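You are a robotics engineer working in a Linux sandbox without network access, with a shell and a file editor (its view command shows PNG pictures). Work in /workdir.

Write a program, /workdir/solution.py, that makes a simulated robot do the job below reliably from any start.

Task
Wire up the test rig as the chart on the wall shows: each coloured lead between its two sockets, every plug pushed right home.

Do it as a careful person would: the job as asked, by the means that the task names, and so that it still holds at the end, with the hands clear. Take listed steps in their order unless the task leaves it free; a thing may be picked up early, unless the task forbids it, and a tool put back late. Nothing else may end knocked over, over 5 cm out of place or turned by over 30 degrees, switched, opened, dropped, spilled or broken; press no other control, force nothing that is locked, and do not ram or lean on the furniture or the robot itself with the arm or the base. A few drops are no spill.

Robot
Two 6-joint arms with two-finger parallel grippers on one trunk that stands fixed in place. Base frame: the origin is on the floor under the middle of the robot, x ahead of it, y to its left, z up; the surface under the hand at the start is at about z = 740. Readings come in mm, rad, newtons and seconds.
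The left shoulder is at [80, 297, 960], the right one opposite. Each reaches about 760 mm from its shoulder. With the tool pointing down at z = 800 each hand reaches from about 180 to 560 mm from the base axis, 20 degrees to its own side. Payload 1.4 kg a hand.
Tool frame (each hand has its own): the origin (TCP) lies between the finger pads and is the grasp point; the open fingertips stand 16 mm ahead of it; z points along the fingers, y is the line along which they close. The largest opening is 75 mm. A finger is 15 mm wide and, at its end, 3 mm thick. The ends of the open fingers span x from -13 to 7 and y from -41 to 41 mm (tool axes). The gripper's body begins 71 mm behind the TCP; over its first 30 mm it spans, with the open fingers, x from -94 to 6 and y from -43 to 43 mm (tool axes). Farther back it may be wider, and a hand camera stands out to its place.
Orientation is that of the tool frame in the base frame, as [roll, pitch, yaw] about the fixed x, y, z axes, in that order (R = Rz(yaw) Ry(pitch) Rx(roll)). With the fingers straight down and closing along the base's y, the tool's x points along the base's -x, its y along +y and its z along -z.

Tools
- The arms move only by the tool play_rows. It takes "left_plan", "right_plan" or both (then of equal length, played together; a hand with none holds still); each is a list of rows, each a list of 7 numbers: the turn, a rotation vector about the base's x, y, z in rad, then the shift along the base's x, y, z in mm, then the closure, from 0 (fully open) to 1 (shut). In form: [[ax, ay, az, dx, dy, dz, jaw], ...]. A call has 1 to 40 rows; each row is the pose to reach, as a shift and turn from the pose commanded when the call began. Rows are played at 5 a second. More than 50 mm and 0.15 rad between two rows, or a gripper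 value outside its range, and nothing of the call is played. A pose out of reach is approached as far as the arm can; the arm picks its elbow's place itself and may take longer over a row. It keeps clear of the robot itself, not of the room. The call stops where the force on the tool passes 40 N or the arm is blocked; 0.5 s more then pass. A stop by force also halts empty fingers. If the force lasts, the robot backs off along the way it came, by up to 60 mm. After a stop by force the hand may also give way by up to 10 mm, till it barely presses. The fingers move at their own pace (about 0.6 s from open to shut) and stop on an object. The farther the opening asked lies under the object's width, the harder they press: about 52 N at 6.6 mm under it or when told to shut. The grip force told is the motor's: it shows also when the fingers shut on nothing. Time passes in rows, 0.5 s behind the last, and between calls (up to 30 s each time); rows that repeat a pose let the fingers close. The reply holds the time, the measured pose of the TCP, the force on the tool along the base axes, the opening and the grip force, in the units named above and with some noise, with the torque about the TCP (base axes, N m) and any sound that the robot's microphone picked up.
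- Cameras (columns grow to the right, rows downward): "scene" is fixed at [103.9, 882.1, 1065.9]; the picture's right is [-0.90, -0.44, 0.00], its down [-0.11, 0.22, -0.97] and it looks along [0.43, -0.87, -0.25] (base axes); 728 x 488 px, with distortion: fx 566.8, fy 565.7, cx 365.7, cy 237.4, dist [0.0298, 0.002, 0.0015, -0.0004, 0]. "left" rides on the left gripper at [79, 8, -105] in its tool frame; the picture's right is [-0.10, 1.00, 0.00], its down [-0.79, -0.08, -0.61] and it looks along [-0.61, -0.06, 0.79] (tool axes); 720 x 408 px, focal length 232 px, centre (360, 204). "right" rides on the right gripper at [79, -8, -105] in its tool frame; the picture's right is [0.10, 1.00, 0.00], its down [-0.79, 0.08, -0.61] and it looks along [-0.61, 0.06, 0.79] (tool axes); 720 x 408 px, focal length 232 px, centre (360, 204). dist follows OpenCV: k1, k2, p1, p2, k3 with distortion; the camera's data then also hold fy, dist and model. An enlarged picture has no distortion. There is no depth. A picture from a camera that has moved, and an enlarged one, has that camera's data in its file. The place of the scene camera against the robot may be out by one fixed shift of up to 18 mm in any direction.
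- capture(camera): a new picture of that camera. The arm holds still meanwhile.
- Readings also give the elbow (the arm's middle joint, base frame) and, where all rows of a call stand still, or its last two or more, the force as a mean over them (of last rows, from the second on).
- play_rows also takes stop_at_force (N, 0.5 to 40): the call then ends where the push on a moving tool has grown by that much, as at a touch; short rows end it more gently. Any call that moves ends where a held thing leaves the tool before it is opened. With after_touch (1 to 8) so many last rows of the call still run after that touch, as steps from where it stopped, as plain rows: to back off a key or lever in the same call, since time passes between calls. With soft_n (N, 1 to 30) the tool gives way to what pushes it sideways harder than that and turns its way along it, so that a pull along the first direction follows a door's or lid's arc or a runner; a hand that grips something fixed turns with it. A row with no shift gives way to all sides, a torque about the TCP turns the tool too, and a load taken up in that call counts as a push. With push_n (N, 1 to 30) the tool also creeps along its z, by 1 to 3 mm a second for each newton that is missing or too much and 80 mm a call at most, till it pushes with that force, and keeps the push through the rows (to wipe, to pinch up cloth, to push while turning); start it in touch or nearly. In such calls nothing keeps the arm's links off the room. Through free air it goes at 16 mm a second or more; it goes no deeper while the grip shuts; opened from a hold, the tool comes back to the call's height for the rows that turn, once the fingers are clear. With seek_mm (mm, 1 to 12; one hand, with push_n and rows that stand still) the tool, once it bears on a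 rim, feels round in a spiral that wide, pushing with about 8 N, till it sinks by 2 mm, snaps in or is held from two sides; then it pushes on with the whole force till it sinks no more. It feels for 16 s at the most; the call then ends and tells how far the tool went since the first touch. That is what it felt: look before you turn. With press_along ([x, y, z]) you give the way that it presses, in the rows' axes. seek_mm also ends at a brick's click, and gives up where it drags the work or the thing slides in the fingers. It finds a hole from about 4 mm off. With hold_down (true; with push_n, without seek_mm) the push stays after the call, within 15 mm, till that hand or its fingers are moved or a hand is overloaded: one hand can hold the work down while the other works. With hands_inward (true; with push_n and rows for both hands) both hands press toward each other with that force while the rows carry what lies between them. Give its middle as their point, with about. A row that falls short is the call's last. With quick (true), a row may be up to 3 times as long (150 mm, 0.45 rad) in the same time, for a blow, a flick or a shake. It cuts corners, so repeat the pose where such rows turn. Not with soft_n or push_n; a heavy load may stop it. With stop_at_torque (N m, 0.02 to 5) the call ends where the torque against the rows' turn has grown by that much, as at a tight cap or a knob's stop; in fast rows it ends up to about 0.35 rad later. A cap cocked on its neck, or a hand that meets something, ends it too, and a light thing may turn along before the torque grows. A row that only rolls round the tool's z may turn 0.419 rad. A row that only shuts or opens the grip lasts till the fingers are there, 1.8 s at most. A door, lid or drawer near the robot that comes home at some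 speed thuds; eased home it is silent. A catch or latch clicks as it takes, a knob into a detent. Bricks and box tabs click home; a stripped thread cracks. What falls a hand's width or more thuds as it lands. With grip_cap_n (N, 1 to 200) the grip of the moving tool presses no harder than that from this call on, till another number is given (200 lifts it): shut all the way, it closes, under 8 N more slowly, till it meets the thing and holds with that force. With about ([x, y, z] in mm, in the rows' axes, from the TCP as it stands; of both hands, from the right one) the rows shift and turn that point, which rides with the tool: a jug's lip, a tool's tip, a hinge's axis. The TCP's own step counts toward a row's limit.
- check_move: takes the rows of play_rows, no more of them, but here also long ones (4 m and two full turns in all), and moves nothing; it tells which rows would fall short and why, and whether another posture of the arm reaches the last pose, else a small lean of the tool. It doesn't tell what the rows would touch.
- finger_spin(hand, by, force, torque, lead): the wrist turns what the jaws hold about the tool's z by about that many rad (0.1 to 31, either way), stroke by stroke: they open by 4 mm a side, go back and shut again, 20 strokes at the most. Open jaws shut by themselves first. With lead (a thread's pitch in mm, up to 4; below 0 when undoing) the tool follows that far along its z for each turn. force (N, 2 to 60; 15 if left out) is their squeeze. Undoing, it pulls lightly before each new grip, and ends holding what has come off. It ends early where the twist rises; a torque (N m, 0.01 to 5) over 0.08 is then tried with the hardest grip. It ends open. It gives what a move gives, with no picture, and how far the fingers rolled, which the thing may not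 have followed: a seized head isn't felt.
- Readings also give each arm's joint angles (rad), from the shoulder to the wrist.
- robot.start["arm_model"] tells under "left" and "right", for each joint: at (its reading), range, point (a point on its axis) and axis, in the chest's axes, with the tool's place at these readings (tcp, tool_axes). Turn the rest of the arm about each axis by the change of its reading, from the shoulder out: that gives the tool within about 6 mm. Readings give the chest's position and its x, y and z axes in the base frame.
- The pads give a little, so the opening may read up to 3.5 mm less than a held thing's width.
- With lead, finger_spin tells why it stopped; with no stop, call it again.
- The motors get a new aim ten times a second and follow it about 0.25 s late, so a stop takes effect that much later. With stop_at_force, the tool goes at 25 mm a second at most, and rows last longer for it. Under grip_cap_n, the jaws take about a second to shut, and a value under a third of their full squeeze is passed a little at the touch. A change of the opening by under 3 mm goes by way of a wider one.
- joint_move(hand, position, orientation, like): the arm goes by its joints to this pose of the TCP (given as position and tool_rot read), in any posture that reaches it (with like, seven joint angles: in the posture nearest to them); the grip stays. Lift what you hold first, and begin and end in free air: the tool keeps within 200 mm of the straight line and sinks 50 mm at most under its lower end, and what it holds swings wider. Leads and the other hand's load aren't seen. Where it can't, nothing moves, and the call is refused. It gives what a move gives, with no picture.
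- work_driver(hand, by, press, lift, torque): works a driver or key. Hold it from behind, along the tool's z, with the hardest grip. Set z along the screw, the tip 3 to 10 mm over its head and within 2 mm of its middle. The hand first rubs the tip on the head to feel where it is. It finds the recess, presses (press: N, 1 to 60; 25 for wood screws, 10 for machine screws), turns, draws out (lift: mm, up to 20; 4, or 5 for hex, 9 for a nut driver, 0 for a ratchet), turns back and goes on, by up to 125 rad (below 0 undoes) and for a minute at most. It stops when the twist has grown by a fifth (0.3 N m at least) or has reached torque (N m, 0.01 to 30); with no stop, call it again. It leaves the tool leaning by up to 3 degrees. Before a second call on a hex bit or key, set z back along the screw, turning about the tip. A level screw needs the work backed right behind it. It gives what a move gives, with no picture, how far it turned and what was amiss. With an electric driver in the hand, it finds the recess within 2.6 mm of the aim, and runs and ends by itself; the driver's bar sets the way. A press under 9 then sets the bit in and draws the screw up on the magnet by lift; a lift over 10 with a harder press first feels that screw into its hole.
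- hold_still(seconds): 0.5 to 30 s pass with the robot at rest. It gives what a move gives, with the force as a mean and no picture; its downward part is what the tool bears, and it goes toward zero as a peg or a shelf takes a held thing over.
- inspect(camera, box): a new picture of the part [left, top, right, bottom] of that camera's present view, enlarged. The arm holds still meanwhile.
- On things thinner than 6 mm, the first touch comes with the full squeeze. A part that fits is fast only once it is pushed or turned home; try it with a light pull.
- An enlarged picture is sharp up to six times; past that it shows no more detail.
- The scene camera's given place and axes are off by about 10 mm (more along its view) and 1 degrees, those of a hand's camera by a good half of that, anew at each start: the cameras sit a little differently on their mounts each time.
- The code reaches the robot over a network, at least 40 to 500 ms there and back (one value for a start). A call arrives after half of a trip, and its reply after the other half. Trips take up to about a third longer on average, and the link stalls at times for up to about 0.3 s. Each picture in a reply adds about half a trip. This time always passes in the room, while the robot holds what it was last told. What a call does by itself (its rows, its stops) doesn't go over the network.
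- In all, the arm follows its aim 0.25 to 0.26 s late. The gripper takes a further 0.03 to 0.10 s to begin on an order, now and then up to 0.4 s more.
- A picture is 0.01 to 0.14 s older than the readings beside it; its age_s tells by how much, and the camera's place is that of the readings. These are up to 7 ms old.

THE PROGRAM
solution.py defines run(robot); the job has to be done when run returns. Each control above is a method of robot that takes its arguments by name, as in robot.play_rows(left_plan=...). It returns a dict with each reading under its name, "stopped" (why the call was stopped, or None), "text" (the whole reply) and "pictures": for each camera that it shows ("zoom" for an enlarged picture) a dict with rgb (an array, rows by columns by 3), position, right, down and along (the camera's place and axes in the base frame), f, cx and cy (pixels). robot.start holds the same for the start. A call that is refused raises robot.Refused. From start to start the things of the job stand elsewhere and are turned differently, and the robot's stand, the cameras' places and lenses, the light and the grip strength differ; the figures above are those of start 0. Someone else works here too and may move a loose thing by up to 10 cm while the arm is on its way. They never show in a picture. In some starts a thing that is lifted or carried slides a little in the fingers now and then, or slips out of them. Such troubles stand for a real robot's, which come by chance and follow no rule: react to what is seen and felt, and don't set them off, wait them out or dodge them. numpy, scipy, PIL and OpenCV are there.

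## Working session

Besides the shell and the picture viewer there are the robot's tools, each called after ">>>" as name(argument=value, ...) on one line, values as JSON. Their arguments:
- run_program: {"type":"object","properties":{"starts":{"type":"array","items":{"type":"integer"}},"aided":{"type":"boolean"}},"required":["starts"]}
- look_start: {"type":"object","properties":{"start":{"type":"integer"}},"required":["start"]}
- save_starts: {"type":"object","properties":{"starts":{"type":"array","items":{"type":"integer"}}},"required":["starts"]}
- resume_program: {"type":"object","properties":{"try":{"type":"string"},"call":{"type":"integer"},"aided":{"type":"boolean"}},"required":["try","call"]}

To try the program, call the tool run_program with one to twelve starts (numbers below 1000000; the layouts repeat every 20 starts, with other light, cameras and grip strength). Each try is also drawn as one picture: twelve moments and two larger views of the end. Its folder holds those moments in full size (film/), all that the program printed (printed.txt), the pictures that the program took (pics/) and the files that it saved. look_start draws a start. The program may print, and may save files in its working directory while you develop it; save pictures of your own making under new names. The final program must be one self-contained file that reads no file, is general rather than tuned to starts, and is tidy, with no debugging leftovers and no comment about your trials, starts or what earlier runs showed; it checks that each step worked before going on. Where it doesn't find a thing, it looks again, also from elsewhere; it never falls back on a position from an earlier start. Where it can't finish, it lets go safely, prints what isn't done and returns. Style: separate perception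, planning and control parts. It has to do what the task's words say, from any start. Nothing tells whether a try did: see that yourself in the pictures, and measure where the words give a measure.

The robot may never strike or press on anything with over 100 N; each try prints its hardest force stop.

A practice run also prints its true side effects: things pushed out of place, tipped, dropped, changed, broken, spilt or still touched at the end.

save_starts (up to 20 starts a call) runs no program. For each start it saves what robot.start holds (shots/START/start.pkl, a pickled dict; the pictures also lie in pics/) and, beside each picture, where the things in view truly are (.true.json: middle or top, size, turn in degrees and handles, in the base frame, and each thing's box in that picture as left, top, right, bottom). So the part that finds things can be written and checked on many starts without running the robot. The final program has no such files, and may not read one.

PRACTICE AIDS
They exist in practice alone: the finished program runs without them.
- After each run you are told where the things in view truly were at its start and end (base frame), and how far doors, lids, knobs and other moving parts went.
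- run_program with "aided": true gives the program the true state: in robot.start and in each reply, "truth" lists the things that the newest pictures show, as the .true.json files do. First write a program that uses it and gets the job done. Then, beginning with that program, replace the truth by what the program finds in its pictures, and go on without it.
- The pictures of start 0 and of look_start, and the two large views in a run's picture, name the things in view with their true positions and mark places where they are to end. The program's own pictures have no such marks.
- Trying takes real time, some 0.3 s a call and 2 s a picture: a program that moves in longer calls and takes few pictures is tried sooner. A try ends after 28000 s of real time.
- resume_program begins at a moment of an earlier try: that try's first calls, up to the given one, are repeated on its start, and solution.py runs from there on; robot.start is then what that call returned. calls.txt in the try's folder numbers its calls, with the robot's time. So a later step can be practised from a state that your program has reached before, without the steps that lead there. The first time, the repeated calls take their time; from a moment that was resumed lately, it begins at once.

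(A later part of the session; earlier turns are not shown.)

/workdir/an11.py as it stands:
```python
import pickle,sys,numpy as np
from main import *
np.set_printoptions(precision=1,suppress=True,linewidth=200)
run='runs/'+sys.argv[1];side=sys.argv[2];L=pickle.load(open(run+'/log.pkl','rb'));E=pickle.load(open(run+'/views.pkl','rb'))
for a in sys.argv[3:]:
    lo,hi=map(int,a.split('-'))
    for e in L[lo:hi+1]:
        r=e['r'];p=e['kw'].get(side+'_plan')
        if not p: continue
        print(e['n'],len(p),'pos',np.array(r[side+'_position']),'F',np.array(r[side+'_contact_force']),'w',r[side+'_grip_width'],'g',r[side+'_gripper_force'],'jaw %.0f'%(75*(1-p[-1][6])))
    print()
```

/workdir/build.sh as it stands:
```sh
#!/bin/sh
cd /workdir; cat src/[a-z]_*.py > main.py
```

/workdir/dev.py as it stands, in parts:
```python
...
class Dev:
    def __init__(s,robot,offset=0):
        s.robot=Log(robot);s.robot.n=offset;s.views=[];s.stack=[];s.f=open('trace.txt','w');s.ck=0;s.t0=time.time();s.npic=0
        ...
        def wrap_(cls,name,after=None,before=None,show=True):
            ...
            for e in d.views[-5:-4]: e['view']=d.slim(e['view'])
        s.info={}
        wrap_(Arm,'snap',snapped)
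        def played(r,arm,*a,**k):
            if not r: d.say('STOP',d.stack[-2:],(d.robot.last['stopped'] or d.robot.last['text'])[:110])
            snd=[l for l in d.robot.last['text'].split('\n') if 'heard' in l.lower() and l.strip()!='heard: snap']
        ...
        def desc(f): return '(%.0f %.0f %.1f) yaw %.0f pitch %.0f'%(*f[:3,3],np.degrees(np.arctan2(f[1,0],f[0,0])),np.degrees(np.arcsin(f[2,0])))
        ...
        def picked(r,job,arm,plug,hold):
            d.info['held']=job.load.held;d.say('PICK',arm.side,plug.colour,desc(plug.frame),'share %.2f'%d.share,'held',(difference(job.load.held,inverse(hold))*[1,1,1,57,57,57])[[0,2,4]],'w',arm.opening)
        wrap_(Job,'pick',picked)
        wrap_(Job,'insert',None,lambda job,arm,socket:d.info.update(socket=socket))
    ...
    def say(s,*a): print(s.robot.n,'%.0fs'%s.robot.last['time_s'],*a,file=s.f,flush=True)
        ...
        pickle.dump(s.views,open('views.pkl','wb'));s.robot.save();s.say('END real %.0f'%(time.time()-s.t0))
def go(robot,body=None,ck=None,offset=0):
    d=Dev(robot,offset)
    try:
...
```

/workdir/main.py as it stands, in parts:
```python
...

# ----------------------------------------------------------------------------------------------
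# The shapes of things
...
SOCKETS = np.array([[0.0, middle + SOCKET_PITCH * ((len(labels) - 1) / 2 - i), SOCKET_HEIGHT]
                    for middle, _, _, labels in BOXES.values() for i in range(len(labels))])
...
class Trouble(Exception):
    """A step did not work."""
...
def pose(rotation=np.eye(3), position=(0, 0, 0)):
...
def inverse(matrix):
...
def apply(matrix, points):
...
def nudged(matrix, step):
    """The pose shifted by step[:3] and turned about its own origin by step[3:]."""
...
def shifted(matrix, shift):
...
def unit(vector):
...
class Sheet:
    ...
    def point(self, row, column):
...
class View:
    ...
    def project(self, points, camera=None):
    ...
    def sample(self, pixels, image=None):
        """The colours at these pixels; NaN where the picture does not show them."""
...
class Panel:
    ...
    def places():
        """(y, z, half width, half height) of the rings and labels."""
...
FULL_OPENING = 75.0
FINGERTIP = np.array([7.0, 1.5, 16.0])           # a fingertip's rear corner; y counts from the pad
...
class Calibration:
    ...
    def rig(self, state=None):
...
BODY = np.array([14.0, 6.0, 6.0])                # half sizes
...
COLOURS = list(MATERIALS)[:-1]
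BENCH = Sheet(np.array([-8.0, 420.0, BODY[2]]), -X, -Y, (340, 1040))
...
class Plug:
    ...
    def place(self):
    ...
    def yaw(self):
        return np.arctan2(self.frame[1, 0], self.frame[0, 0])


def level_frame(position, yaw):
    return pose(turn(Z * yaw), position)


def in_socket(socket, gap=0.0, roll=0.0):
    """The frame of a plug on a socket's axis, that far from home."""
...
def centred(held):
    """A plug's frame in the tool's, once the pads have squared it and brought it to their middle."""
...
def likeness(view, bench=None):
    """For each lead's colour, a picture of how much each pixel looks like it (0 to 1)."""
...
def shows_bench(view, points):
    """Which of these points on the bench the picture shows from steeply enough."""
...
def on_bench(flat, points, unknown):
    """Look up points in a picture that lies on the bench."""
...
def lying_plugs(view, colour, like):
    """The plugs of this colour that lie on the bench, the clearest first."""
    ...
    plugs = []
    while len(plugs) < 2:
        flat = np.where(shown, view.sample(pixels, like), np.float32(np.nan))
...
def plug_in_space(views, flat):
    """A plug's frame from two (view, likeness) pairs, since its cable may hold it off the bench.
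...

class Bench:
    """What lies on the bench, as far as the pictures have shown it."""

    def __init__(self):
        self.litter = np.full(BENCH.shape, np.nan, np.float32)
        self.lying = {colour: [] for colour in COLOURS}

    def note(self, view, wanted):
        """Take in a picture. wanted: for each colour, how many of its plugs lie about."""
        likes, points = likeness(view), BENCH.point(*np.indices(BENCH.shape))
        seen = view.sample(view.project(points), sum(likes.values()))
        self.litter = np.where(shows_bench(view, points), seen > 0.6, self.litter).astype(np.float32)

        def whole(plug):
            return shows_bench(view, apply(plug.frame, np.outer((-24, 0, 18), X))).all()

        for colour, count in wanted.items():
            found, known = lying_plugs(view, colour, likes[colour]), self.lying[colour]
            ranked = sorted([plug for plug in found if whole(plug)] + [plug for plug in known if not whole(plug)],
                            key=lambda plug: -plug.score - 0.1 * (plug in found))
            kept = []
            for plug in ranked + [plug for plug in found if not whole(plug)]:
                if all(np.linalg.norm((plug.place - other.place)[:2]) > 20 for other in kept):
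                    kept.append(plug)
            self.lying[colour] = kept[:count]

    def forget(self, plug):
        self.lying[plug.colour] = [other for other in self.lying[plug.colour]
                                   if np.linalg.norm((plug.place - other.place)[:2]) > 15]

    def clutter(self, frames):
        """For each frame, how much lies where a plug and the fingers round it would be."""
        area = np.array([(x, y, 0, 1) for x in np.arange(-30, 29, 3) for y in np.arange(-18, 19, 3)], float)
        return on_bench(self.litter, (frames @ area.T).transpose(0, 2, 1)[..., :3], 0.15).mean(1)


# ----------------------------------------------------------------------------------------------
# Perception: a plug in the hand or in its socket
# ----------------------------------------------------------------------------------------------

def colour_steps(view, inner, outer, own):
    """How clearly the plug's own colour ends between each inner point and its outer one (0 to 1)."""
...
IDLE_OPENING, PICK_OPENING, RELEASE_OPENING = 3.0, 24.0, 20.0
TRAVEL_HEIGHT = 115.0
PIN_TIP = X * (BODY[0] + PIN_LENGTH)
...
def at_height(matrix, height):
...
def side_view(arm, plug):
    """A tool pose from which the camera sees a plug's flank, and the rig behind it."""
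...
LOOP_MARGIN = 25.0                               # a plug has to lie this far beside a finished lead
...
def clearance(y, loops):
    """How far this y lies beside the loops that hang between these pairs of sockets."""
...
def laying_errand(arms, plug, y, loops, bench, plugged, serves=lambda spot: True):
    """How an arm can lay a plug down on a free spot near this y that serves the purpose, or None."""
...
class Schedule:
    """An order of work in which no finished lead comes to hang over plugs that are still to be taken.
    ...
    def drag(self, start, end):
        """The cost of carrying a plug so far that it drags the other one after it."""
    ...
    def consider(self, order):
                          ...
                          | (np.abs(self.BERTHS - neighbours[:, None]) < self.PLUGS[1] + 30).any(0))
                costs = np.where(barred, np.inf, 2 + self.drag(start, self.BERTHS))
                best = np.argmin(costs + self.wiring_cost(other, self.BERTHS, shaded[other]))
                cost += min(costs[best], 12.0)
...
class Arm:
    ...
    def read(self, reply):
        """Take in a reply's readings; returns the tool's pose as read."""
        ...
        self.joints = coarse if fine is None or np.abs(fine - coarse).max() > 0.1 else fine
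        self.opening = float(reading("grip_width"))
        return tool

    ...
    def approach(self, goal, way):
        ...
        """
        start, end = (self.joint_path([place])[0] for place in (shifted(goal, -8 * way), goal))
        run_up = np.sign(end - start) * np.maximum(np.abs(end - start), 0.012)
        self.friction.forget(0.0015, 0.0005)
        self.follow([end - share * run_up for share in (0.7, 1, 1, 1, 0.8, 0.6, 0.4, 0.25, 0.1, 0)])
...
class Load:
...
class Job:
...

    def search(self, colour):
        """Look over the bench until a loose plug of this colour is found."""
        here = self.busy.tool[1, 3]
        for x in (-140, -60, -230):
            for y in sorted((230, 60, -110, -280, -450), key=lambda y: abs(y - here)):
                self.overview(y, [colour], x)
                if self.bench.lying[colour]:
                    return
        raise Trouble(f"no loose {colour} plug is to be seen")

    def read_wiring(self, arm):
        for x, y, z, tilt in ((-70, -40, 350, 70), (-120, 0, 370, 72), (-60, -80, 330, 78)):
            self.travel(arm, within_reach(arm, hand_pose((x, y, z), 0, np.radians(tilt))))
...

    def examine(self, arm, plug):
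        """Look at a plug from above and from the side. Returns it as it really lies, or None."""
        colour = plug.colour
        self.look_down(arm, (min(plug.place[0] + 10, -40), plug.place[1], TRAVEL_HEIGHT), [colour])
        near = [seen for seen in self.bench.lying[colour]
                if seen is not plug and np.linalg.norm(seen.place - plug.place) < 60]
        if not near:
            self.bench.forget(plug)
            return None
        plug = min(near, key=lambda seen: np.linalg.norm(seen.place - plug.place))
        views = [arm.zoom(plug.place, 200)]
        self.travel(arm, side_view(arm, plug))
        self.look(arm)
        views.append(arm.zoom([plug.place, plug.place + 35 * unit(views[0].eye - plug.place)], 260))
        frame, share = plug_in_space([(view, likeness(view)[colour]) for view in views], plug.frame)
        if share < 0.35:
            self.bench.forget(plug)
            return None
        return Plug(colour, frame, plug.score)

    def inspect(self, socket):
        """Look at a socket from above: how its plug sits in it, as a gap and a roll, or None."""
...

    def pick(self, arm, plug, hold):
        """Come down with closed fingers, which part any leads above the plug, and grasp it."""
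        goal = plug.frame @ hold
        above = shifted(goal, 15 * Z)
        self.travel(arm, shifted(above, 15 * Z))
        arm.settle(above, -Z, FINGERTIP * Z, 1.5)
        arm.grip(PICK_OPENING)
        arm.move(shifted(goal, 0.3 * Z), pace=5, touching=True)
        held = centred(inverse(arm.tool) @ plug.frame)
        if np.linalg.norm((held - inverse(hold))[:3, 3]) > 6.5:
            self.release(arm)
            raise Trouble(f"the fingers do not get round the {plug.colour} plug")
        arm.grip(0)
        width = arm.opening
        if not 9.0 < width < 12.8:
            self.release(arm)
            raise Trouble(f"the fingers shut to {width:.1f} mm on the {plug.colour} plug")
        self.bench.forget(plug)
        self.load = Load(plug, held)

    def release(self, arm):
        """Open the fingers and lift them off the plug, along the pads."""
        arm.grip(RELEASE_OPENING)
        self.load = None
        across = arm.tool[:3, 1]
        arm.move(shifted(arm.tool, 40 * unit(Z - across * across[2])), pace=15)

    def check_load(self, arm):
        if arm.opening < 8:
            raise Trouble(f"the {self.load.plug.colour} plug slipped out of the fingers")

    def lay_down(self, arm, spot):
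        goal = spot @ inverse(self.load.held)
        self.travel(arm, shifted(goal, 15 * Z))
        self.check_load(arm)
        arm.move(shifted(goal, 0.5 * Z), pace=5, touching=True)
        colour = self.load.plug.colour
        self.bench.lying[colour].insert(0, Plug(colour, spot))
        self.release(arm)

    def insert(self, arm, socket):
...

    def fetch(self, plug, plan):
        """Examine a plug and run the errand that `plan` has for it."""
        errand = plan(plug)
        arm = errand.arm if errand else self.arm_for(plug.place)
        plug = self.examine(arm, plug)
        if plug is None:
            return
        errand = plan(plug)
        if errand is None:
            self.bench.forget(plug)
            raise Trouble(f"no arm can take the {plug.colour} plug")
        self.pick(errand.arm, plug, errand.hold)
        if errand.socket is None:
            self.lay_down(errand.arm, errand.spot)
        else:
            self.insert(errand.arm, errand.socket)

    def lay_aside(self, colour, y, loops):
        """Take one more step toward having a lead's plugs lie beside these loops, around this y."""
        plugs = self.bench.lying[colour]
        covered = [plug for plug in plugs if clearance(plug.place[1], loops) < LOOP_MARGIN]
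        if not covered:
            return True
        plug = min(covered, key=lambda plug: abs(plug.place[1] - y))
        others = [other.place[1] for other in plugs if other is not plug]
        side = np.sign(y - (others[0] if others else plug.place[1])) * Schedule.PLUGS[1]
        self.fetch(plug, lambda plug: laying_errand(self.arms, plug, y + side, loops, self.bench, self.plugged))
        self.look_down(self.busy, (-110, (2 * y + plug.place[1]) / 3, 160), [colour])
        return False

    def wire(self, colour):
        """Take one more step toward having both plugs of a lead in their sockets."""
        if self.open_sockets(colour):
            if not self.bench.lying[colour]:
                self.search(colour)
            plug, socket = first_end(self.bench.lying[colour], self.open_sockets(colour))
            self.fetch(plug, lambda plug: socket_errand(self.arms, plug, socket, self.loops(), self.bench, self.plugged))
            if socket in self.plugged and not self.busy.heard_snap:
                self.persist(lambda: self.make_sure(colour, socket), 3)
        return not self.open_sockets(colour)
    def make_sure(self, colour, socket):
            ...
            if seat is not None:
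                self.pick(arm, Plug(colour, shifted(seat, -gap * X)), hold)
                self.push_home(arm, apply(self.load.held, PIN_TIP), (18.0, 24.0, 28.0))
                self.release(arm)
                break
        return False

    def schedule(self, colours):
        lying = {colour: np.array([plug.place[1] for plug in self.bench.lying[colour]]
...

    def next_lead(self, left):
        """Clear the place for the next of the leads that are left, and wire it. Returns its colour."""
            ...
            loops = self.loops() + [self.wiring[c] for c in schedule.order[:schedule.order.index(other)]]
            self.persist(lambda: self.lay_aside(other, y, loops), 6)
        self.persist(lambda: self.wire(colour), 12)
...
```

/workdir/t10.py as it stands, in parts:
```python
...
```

View /workdir/v/m.png

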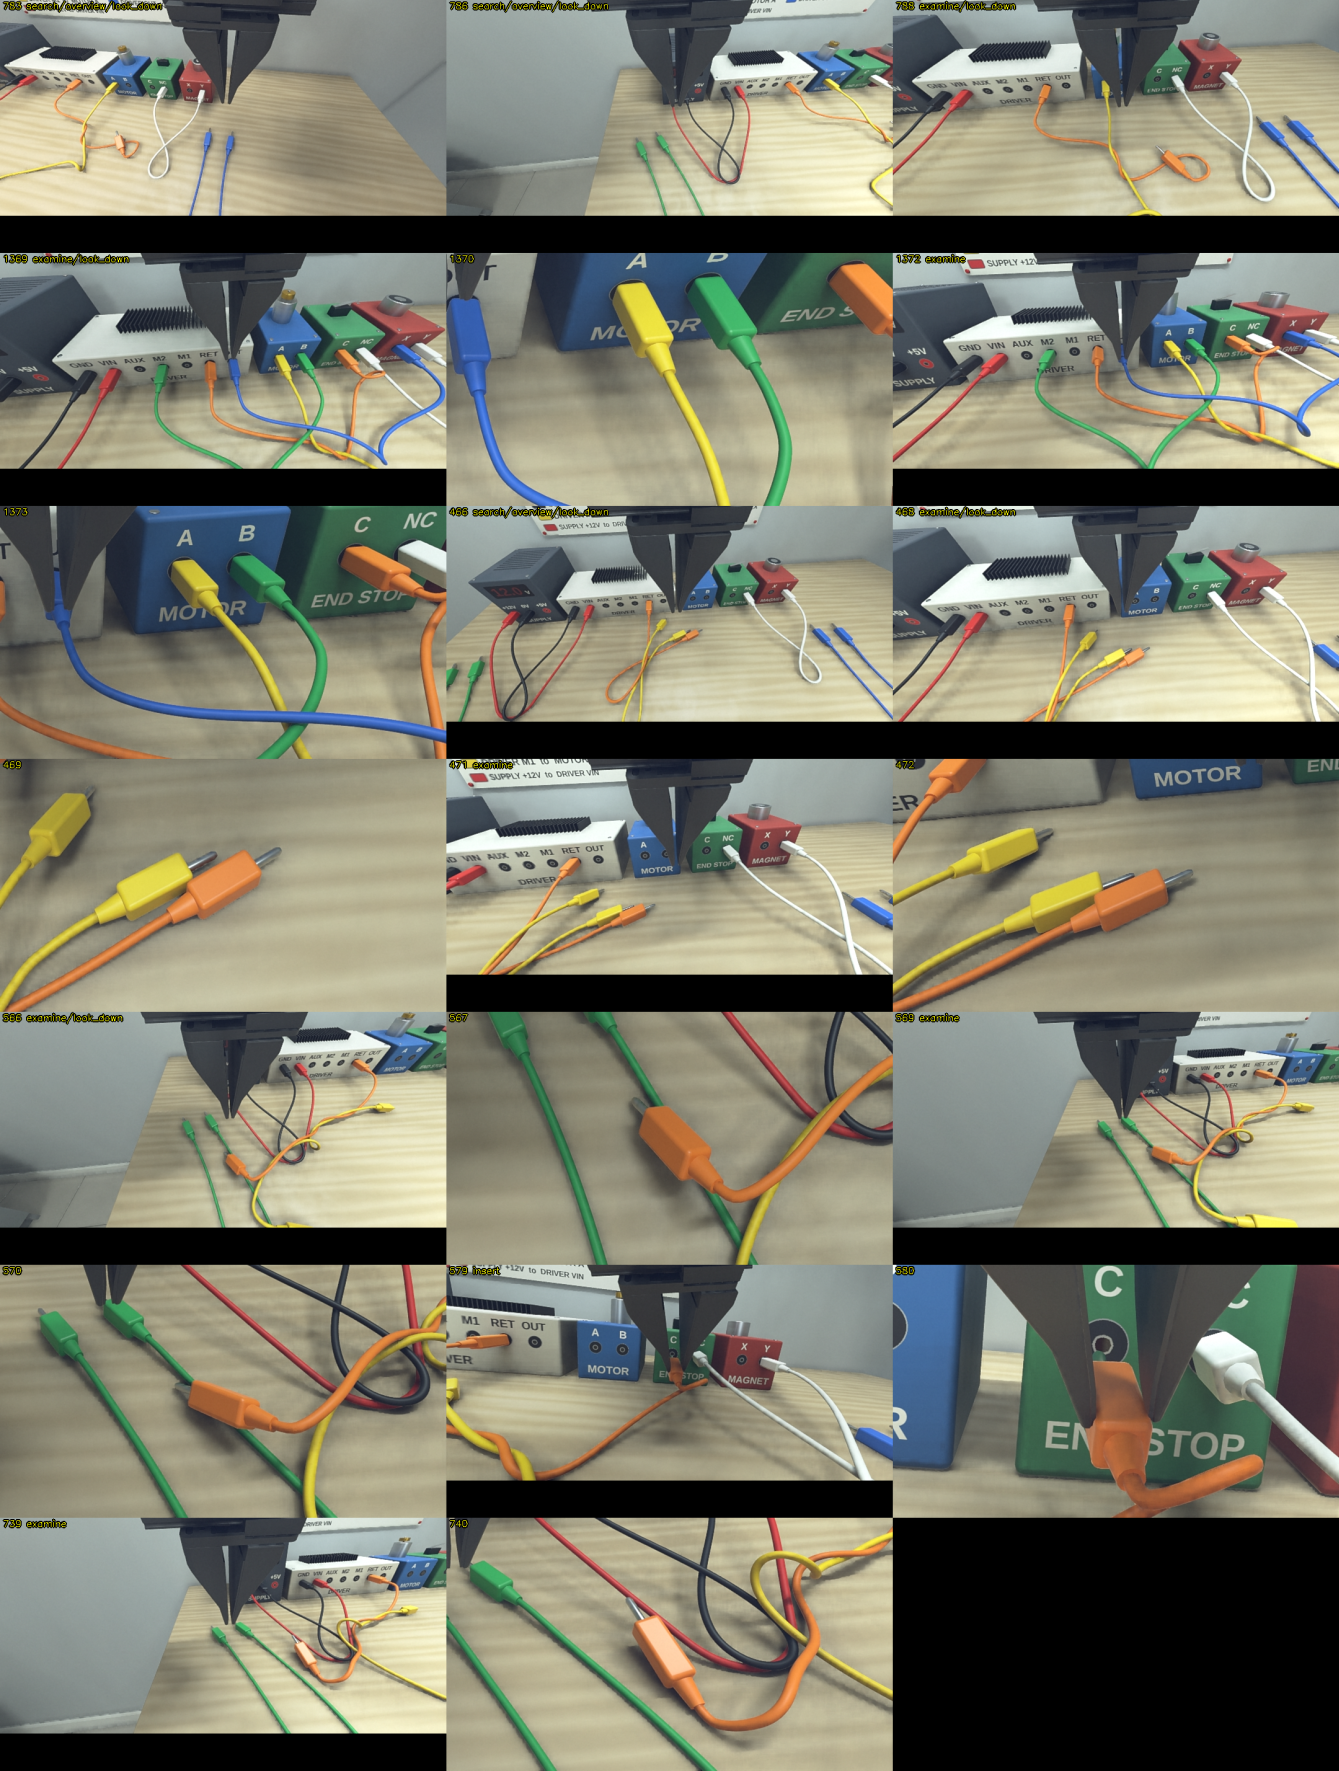

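```bash
cd /workdir; cat > ed.py <<'E'
def sub(f,a,b):
    f='src/'+f+'.py';s=open(f).read();assert s.count(a)==1,(f,a,s.count(a));open(f,'w').write(s.replace(a,b))
def between(f,a,b,new):
    f='src/'+f+'.py';s=open(f).read();i=s.index(a);j=s.index(b,i) if b else len(s);open(f,'w').write(s[:i]+new+s[j:])
E
python3 - <<'E'
from ed import *
sub('h_arm','''        self.opening = float(reading("grip_width"))
''','''        self.opening, self.squeeze = float(reading("grip_width")), float(reading("gripper_force"))
''')
sub('h_arm','''        start, end = (self.joint_path([place])[0] for place in (shifted(goal, -8 * way), goal))
        run_up = np.sign(end - start) * np.maximum(np.abs(end - start), 0.012)
''','''        end, beyond = (self.joint_path([place])[0] for place in (goal, shifted(goal, 8 * way)))
        run_up = np.sign(beyond - end) * np.maximum(np.abs(beyond - end), 0.012)
''')
sub('d_plugs','while len(plugs) < 2:','while len(plugs) < 3:')
between('e_held','class Bench','def colour_steps' if 0 else '# ------','''class Bench:
    """What lies on the bench, as far as the pictures have shown it."""

    def __init__(self):
        self.litter = np.full(BENCH.shape, np.nan, np.float32)
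        self.lying = {colour: [] for colour in COLOURS}
        self.doubts = {colour: [] for colour in COLOURS}       # places where a plug was seen in error

    def note(self, view, wanted):
        """Take in a picture. wanted: for each colour, how many of its plugs lie about."""
        likes, points = likeness(view), BENCH.point(*np.indices(BENCH.shape))
        seen = view.sample(view.project(points), sum(likes.values()))
        self.litter = np.where(shows_bench(view, points), seen > 0.6, self.litter).astype(np.float32)

        def whole(plug):
            return shows_bench(view, apply(plug.frame, np.outer((-24, 0, 18), X))).all()

        for colour, count in wanted.items():
            found, known = lying_plugs(view, colour, likes[colour]), self.lying[colour]
            ranked = sorted([plug for plug in found if whole(plug)] + [plug for plug in known if not whole(plug)],
                            key=lambda plug: -self.belief(plug) - 0.1 * (plug in found))
            kept = []
            for plug in ranked + [plug for plug in found if not whole(plug)]:
                if self.belief(plug) > 0.4 and all(plug.distance(other.place) > 20 for other in kept):
                    kept.append(plug)
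            self.lying[colour] = kept[:count]

    def belief(self, plug):
        return plug.score - 0.22 * sum(plug.distance(place) < 25 for place in self.doubts[plug.colour])

    def forget(self, plug):
        self.lying[plug.colour] = [other for other in self.lying[plug.colour] if plug.distance(other.place) > 15]

    def doubt(self, plug):
        self.forget(plug)
        self.doubts[plug.colour].append(plug.place)

    def clutter(self, frames):
        """For each frame, how much lies where a plug and the fingers round it would be."""
        area = np.array([(x, y, 0, 1) for x in np.arange(-30, 29, 3) for y in np.arange(-18, 19, 3)], float)
        return on_bench(self.litter, (frames @ area.T).transpose(0, 2, 1)[..., :3], 0.15).mean(1)

    def free_side(self, frame):
        """The way from a plug to that side on which less lies close by."""
        left, right = (on_bench(self.litter, apply(frame, [[(x, y * side, 0) for x in range(-20, 9, 2)]
                                                           for y in range(10, 21, 2)]), 0.15).mean() for side in (1, -1))
        return frame[:3, 1] * (1 if left < right else -1)


''')
sub('d_plugs','''        return np.arctan2(self.frame[1, 0], self.frame[0, 0])
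''','''        return np.arctan2(self.frame[1, 0], self.frame[0, 0])

    def distance(self, place):
        """How far a place lies from the plug, seen from above."""
        return np.linalg.norm((self.place - place)[:2])
''')
between('m_job','    def search(self','    def read_wiring','''    def search(self, colour):
        """Look over the bench until a loose plug of this colour is found."""
        here = self.busy.tool[1, 3]
        for x in (-140, -250, -60):
            for y in sorted((230, 60, -110, -280, -450), key=lambda y: abs(y - here)):
                self.overview(y, [colour], x)
                if self.bench.lying[colour]:
                    return
        self.bench.doubts[colour].clear()
        raise Trouble(f"no loose {colour} plug is to be seen")

''')
between('m_job','    def examine(self','    def inspect(self','''    def examine(self, arm, plug):
        """Look at a plug from above and from the side. Returns it as it really lies, or None."""
        colour = plug.colour
        self.look_down(arm, (min(plug.place[0] + 10, -40), plug.place[1], TRAVEL_HEIGHT), [colour])
        near = [seen for seen in self.bench.lying[colour] if seen is not plug and plug.distance(seen.place) < 60]
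        if near:
            plug = min(near, key=lambda seen: plug.distance(seen.place))
            views = [arm.zoom(plug.place, 200)]
            self.travel(arm, side_view(arm, plug))
            self.look(arm)
            views.append(arm.zoom([plug.place, plug.place + 35 * unit(views[0].eye - plug.place)], 260))
            frame, share = plug_in_space([(view, likeness(view)[colour]) for view in views], plug.frame)
            seated = any(np.linalg.norm((frame - in_socket(socket))[:3, 3]) < 15 for socket in self.plugged)
            if share > 0.42 and not seated:
                return Plug(colour, frame, plug.score)
        self.bench.doubt(plug)
        return None

''')
between('m_job','    def pick(self','    def check_load','''    def pick(self, arm, plug, hold):
        """Come down with closed fingers, which part any leads above the plug, and grasp it.

        Returns whether the plug is in the hand; if not, something is in the fingers' way.
        """
        goal = plug.frame @ hold
        self.travel(arm, shifted(goal, 30 * Z))
        arm.settle(shifted(goal, 15 * Z), -Z, FINGERTIP * Z, 1.5)
        arm.grip(PICK_OPENING)
        arm.move(at_height(arm.tool, goal[2, 3] + 0.3), pace=5, touching=True)
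        held = centred(inverse(arm.tool) @ plug.frame)
        if np.linalg.norm((held - inverse(hold))[:3, 3]) < 6.5:
            arm.grip(0)
        width = arm.opening
        if 9.0 < width < 12.8:
            self.load = Load(plug, held)
            return True
        self.release(arm)
        if width < 9.0:
            self.bench.doubt(plug)
            raise Trouble(f"the fingers missed the {plug.colour} plug")
        return False

    def draw_aside(self, arm, plug, hold):
        """Slide a plug away from what lies against it, under the tips of the closed fingers."""
        aside = self.bench.free_side(plug.frame)
        on_top = shifted(plug.frame @ pose(position=(7, 0, 2 * BODY[2])) @ hold, 2 * aside)
        arm.settle(shifted(on_top, 6 * Z), -Z, FINGERTIP * Z, 1.5)
        pressing = at_height(arm.tool, on_top[2, 3] - 5)
        arm.move(pressing, shifted(pressing, 22 * aside), pace=4, touching=True)
        arm.move(shifted(arm.tool, 50 * Z), pace=15)

    def release(self, arm):
        """Open the fingers and lift them off the plug; its cable must not make it come along."""
        arm.grip(max(RELEASE_OPENING, arm.opening + 4))
        self.load = None
        across = arm.tool[:3, 1]
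        low = shifted(arm.tool, 16 * unit(Z - across * across[2]))
        for opening, height in ((45, 35), (65, 60), (65, 90)):
            arm.move(low, pace=10, touching=True)
            arm.move(shifted(low, height * Z), pace=15, opening=opening)
            arm.grip(IDLE_OPENING)
            if arm.squeeze < 3:
                return
        arm.grip(FULL_OPENING)
        raise Trouble("a lead keeps hanging between the fingers")

''')
between('m_job','    def fetch(self','    def wire(self','''    def fetch(self, plug, plan):
        """Examine a plug and run the errand that `plan` has for it. Returns whether that was done."""
        errand = plan(plug)
        plug = self.examine(errand.arm if errand else self.arm_for(plug.place), plug)
        if plug is None:
            return False
        errand = plan(plug)
        if errand is None:
            self.bench.doubt(plug)
            raise Trouble(f"no arm can take the {plug.colour} plug")
        if not self.pick(errand.arm, plug, errand.hold):
            self.draw_aside(errand.arm, plug, errand.hold)
            return False
        self.bench.forget(plug)
        self.bench.doubts[plug.colour].clear()
        if errand.socket is None:
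            self.lay_down(errand.arm, errand.spot)
        else:
            self.insert(errand.arm, errand.socket)
        return True

    def lay_end(self, colour, side, y, tolerance, loops):
        """Lay a lead's plug on one side (1 left, -1 right) near y, beside these loops. Returns whether it lies so."""
        if not self.bench.lying[colour]:
            self.search(colour)
        plug = max(self.bench.lying[colour], key=lambda plug: side * plug.place[1])
        if abs(plug.place[1] - y) < tolerance and clearance(plug.place[1], loops) >= LOOP_MARGIN:
            return True
        laid = self.fetch(plug, lambda plug: laying_errand(self.arms, plug, y, loops, self.bench, self.plugged))
        self.look_down(self.busy, (-110, (2 * y + plug.place[1]) / 3, 160), [colour])
        return laid

    def lay_aside(self, colour, y, loops):
        """Lay a lead around this y, the nearer plug first so that its cable does not cross."""
        way = 1 if y > self.places(colour).mean() else -1
        for tolerance, side in itertools.product((35.0, np.inf), (way, -way)):
            self.persist(lambda: self.lay_end(colour, side, y + side * Schedule.PLUGS[1], tolerance, loops), 4)

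''')
sub('m_job','''                self.pick(arm, Plug(colour, shifted(seat, -gap * X)), hold)
                self.push_home(arm, apply(self.load.held, PIN_TIP), (18.0, 24.0, 28.0))
                self.release(arm)
                break
''','''                if self.pick(arm, Plug(colour, shifted(seat, -gap * X)), hold):
                    self.push_home(arm, apply(self.load.held, PIN_TIP), (18.0, 24.0, 28.0))
                    self.release(arm)
                break
''')
between('m_job','    def schedule(self','    def next_lead','''    def places(self, colour):
        """The ys of a lead's loose plugs, or a guess."""
        return np.array([plug.place[1] for plug in self.bench.lying[colour]] or [SOCKETS[self.wiring[colour], 1].mean()])

    def schedule(self, colours):
        lying = {colour: self.places(colour) for colour in colours}
        return Schedule(self.wiring, lying, inverse(self.busy.calibration.rig())[1, 3])

''')
sub('m_job',"self.persist(lambda: self.lay_aside(other, y, loops), 6)","self.lay_aside(other, y, loops)")
between('m_job','    FEELERS','    def __init__','''    FEELERS = [(0, 0), (0, 2), (0, -2), (2, 0), (-2, 0), (0, 4), (0, -4), (2, 2.5), (-2, 2.5), (0, 6)]

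''')
sub('g_plan','''                costs = np.where(barred, np.inf, 2 + self.drag(start, self.BERTHS))
''','''                covered = sum((start - y) * (self.BERTHS - y) < 0
                              for y in (np.mean(ys[c]) for c in order[i:order.index(other)]))
                costs = np.where(barred, np.inf, 2 + self.drag(start, self.BERTHS) + 0.7 * covered)
''')
d=open('dev.py').read()
d=d.replace('''            d.info['held']=job.load.held;d.say(''','''            if not r: return d.say('BLOCKED',plug.colour,desc(plug.frame),'share %.2f'%d.share)
            d.info['held']=job.load.held;d.say(''')
d=d.replace("wrap_(Job,'pick',picked)","wrap_(Job,'pick',picked);wrap_(Job,'draw_aside')\n        wrap_(Arm,'grip',lambda r,arm,o:o==IDLE_OPENING and arm.squeeze>=1 and d.say('PINCH',arm.opening,arm.squeeze))")
d=d.replace("def played(r,arm,*a,**k):","def played(r,arm,*a,**k):\n            if d.robot.n>d.limit: raise RuntimeError('call limit')")
d=d.replace("s.info={}","s.info={};s.limit=offset+950")
d=d.replace("def go(robot","""def resync(job,run,call):
    L=pickle.load(open(run+'/log.pkl','rb'))
    for arm in job.arms:
        side=arm.side
        def tool(r): return pose(Rotation.from_euler('xyz',r[side+'_tool_rot']).as_matrix(),r[side+'_position'])
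        cmd=tool(L[0]['r'])
        for e in L[1:call+1]:
            p=e['kw'].get(side+'_plan')
            if p: cmd=tool(e['r']) if e['r']['stopped'] else nudged(cmd,np.roll(p[-1][:6],3));job.busy=arm;arm.jaw=p[-1][6]
        arm.command=cmd;arm.read(arm.robot.start)
    job.bench.doubts={c:[] for c in COLOURS}
def go(robot""")
open('dev.py','w').write(d)
E
./build.sh; python3 -c "import dev"; python3 t10.py 2>&1 | tail -22 | cut -c1-170; sed -n 462,467p runs/014_start47/calls.txt | cut -c1-100
```

```text
75 2.8s cost 11.1 {'green': 275}red black {'yellow': -435}orange blue white green yellow
75 2.9s cost 10.9 {'green': 275}red black {'yellow': -435}orange blue white green yellow
110 2.9s cost 10.8 {'green': 275}red black {'yellow': -435}orange blue white green yellow
140 3.1s cost 13.7 {'green': 275}red {'blue': -435}white black {'yellow': -15}orange yellow green blue
160 3.2s cost 13.7 {'white': -40, 'green': 275}red {'blue': -435}white black {'yellow': -15}orange yellow green blue
180 3.2s cost 12.8 {'yellow': -435, 'blue': -510}white {'green': 0}red black orange green yellow blue
200 3.1s cost 13.4 {'yellow': -435, 'blue': -510}white {'green': -5}red black orange green yellow blue
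240 3.0s cost 11.2 {'green': 275}red {'blue': -435}white black {'yellow': -15}orange yellow green blue
240 3.1s cost 11.2 {'green': 275}red {'blue': -435}white black {'yellow': -15}orange yellow green blue
462 867.5 s play_rows
463 868.7 s play_rows
464 870.5 s play_rows
465 873.5 s play_rows
466 873.5 s capture
467 876.1 s play_rows
```

```bash
cd /workdir; cat > solution.py <<'E'
import sys; sys.path.insert(0,'/workdir')
import dev
def body(job,d):
    dev.resync(job,'/workdir/runs/014_start47',464);job.plugged.add(8);job.bench.lying['orange']=[]
    d.limit=464+330
    job.persist(lambda: job.wire('orange'),12)
    left=['yellow','green','blue']
    left.remove(job.next_lead(left))
def run(robot): dev.go(robot,body,'/workdir/runs/014_start47/ck290.ck',464)
E
```

```text
(no output)
```

>>> resume_program(try="014_start47", call=464)

```text
start 47: the program ran to its end; ended at 870 s after 0 calls; force stops 0; side effects: none; picture: runs/015_start47/film.png
truly, at the start (base frame, mm): green test lead middle [344.0, 315.0, 744.0]; green test plug middle [432.0, 383.0, 746.0], turned -63.0 degrees; green test plug middle [451.0, 346.0, 746.0], turned -63.0 degrees; red test lead middle [361.0, 261.0, 742.0]; red test plug middle [470.0, 284.0, 746.0], turned -86.0 degrees; red test plug middle [472.0, 242.0, 746.0], turned -89.0 degrees; white test lead middle [370.0, 176.0, 742.0]; white test plug middle [485.0, 195.0, 746.0], turned -87.0 degrees; white test plug middle [474.0, 158.0, 746.0], turned -88.0 degrees; black test lead middle [327.0, 110.0, 742.0]; black test plug middle [426.0, 118.0, 746.0], turned -106.0 degrees; black test plug middle [443.0, 74.0, 746.0], turned -103.0 degrees; orange test lead middle [369.0, -4.0, 742.0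]; orange test plug middle [479.0, 15.0, 746.0], turned -91.0 degrees; orange test plug middle [478.0, -27.0, 746.0], turned -91.0 degrees; yellow test lead middle [375.0, -86.0, 742.0]
truly, at the end (base frame, mm): green test lead middle [344.0, 420.0, 742.0]; green test plug middle [441.0, 479.0, 746.0], turned -66.0 degrees; green test plug middle [451.0, 441.0, 746.0], turned -65.0 degrees; red test lead middle [434.0, 332.0, 763.0]; red test plug middle [536.0, 410.0, 782.0], turned -90.0 degrees; red test plug middle [536.0, 252.0, 782.0], turned -91.0 degrees; white test lead middle [437.0, -149.0, 764.0]; white test plug middle [536.0, -196.0, 782.0], turned -89.0 degrees; white test plug middle [536.0, -102.0, 782.0], turned -91.0 degrees; black test lead middle [436.0, 330.0, 765.0]; black test plug middle [536.0, 284.0, 782.0], turned -90.0 degrees; black test plug middle [536.0, 378.0, 782.0], turned -90.0 degrees; orange test lead middle [431.0, 137.0, 758.0]; orange test plug middle [477.0, 36.0, 746.0], turned -157.0 degrees; orange test plug middle [536.0, 124.0, 782.0], turned -90.0 degrees; yellow test lead middle [408.0, 133.0, 758.0]
Traceback (most recent call last):
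  File "/workdir/dev.py", line 101, in go
    job=Job(d.robot) if ck is None else restore(ck,d.robot)
                                        ~~~~~~~^^^^^^^^^^^^
  File "/workdir/devlib.py", line 68, in restore
    return U(open(path,'rb')).load()
             ~~~~^^^^^^^^^^^
FileNotFoundError: [Errno 2] No such file or directory: '/workdir/runs/014_start47/ck290.ck'
```

```bash
cd /workdir; ls runs/014_start47/*.ck; cat solution.py
```

```text
runs/014_start47/ck1038.ck
runs/014_start47/ck1075.ck
runs/014_start47/ck122.ck
runs/014_start47/ck1275.ck
runs/014_start47/ck1301.ck
runs/014_start47/ck1341.ck
runs/014_start47/ck1599.ck
runs/014_start47/ck171.ck
runs/014_start47/ck28.ck
runs/014_start47/ck288.ck
runs/014_start47/ck749.ck
runs/014_start47/ck948.ck
runs/014_start47/ck994.ck
import sys; sys.path.insert(0,'/workdir')
import dev
def body(job,d):
    dev.resync(job,'/workdir/runs/014_start47',464);job.plugged.add(8);job.bench.lying['orange']=[]
    d.limit=464+330
    job.persist(lambda: job.wire('orange'),12)
    left=['yellow','green','blue']
    left.remove(job.next_lead(left))
def run(robot): dev.go(robot,body,'/workdir/runs/014_start47/ck290.ck',464)
```

```bash
cd /workdir; sed -i 's/ck290/ck288/' solution.py
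```

```text
(no output)
```

>>> resume_program(try="014_start47", call=464)

```text
start 47: the program ran to its end; ended at 1478 s after 311 calls; force stops 0; side effects: none; picture: runs/016_start47/film.png
truly, at the start (base frame, mm): green test lead middle [344.0, 315.0, 744.0]; green test plug middle [432.0, 383.0, 746.0], turned -63.0 degrees; green test plug middle [451.0, 346.0, 746.0], turned -63.0 degrees; red test lead middle [361.0, 261.0, 742.0]; red test plug middle [470.0, 284.0, 746.0], turned -86.0 degrees; red test plug middle [472.0, 242.0, 746.0], turned -89.0 degrees; white test lead middle [370.0, 176.0, 742.0]; white test plug middle [485.0, 195.0, 746.0], turned -87.0 degrees; white test plug middle [474.0, 158.0, 746.0], turned -88.0 degrees; black test lead middle [327.0, 110.0, 742.0]; black test plug middle [426.0, 118.0, 746.0], turned -106.0 degrees; black test plug middle [443.0, 74.0, 746.0], turned -103.0 degrees; orange test lead middle [369.0, -4.0, 742.0]; orange test plug middle [479.0, 15.0, 746.0], turned -91.0 degrees; orange test plug middle [478.0, -27.0, 746.0], turned -91.0 degrees; yellow test lead middle [375.0, -86.0, 742.0]
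truly, at the end (base frame, mm): green test lead middle [344.0, 420.0, 742.0]; green test plug middle [441.0, 479.0, 746.0], turned -66.0 degrees; green test plug middle [451.0, 441.0, 746.0], turned -65.0 degrees; red test lead middle [434.0, 332.0, 763.0]; red test plug middle [536.0, 410.0, 782.0], turned -90.0 degrees; red test plug middle [536.0, 252.0, 782.0], turned -91.0 degrees; white test lead middle [437.0, -149.0, 764.0]; white test plug middle [536.0, -196.0, 782.0], turned -89.0 degrees; white test plug middle [536.0, -102.0, 782.0], turned -91.0 degrees; black test lead middle [436.0, 330.0, 765.0]; black test plug middle [536.0, 284.0, 782.0], turned -90.0 degrees; black test plug middle [536.0, 378.0, 782.0], turned -90.0 degrees; orange test lead middle [453.0, 28.0, 768.0]; orange test plug middle [536.0, -70.0, 782.0], turned -91.0 degrees; orange test plug middle [536.0, 124.0, 782.0], turned -90.0 degrees; yellow test lead middle [436.0, 35.0, 765.0]
no arm can take the yellow plug
no arm can take the yellow plug
no loose yellow plug is to be seen
no arm can take the yellow plug
no arm can take the yellow plug
```

```bash
cd /workdir; grep -v "settle" runs/016_start47/trace.txt | cut -c1-170 | head -50
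```

```text
481 900s BLOCKED orange (-72 -149 6.0) yaw -67 pitch -0 share 1.00
501 938s BLOCKED orange (-70 -150 6.0) yaw -67 pitch -0 share 1.00
515 965s PICK left orange (-73 -151 6.0) yaw -68 pitch -0 share 1.00 held [5.9 2.3 1.3] w 10.8
519 972s  INSERT 12 roll -10 seen dz -1.5 pitch -1
521 978s  push 8 [-4.   0.3 -0.6] -> [6.8 0.6 0.5] w 10.8 
522 981s  push 18 [6.8 0.6 0.5] -> [12.2  0.4  0.3] w 10.8 SNAP
528 990s PLAN 1.8 yellow green blue {'yel': [-94, -72], 'gre': [256, 292], 'blu': [-462, -416]}
542 1014s PICK left yellow (-31 -95 6.0) yaw -1 pitch -0 share 0.79 held [4.8 1.9 0.6] w 10.8
546 1020s  INSERT 10 roll 0 seen dz 0.8 pitch -2
548 1026s  push 8 [-3.2  0.1  0.4] -> [ 6.3  0.2 -0.4] w 10.8 
549 1029s  push 18 [ 6.3  0.2 -0.4] -> [12.   0.  -0.4] w 10.8 SNAP
571 1057s EXAMINE none yellow (-38 -66 6.0) yaw 53 pitch 0 []
583 1081s EXAMINE none yellow (-108 -182 6.0) yaw -128 pitch 0 ['(-80 -98 6.0) yaw 53 pitch 0']
585 1084s EXAMINE none yellow (-80 -98 6.0) yaw 53 pitch 0 []
625 1167s EXAMINE none yellow (-20 -222 6.0) yaw -180 pitch 0 []
672 1260s EXAMINE none yellow (-130 -142 6.0) yaw 82 pitch 0 []
716 1358s EXAMINE none yellow (-130 -142 6.0) yaw 82 pitch 0 []
759 1459s TROUBLE no loose yellow plug is to be seen
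775 1478s END real 853
```

View /workdir/runs/016_start47/film.png

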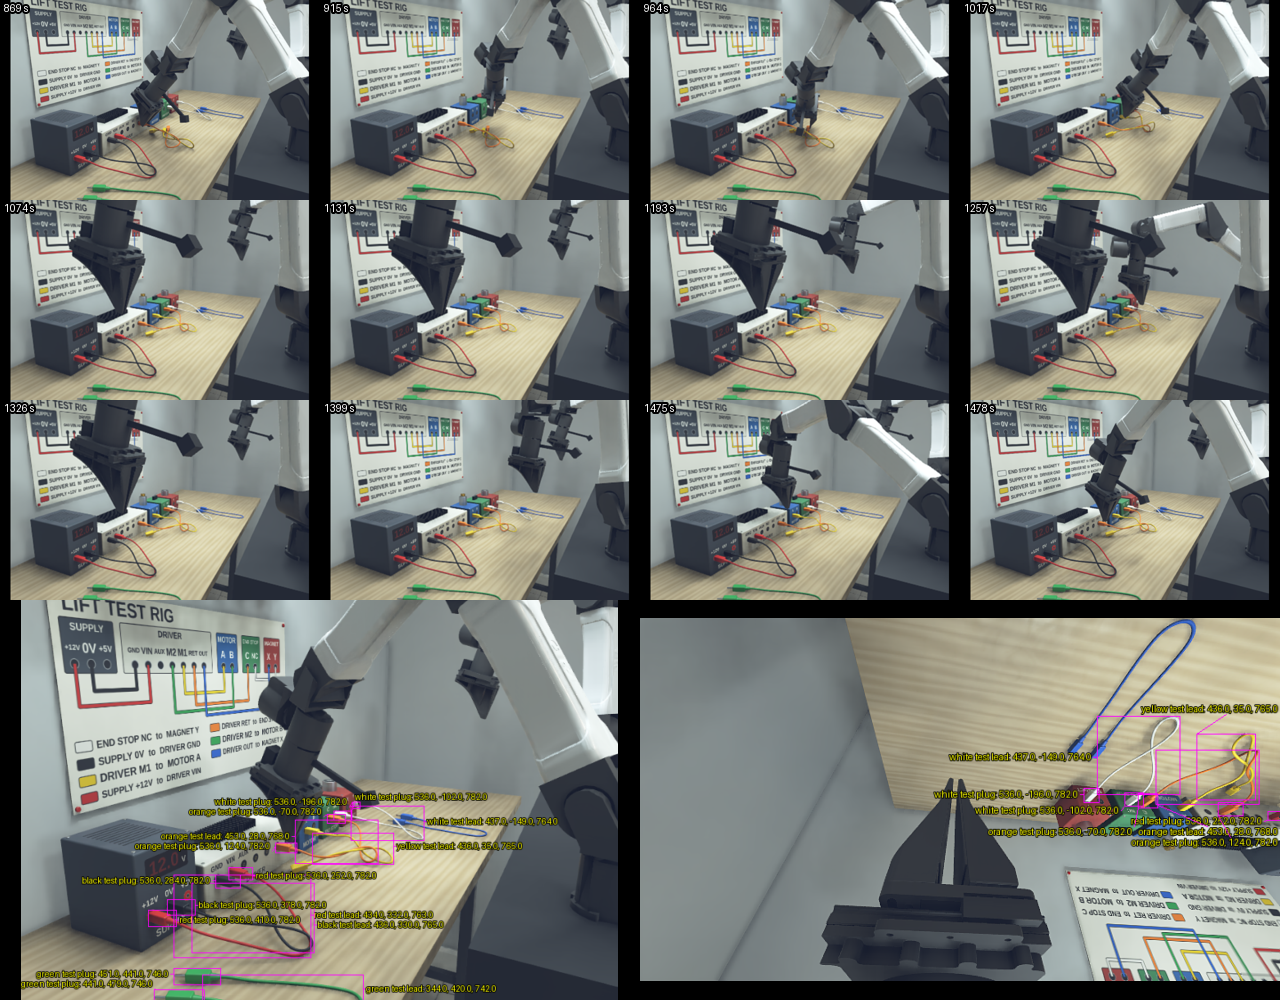

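```bash
cd /workdir; python3 sv.py 016_start47 3 0.62 469-469 489-489 508-509 530-534 553-570 >/dev/null;  python3 an11.py 016_start47 left 475-486 | cut -c1-100
```

```text
(no output)
```

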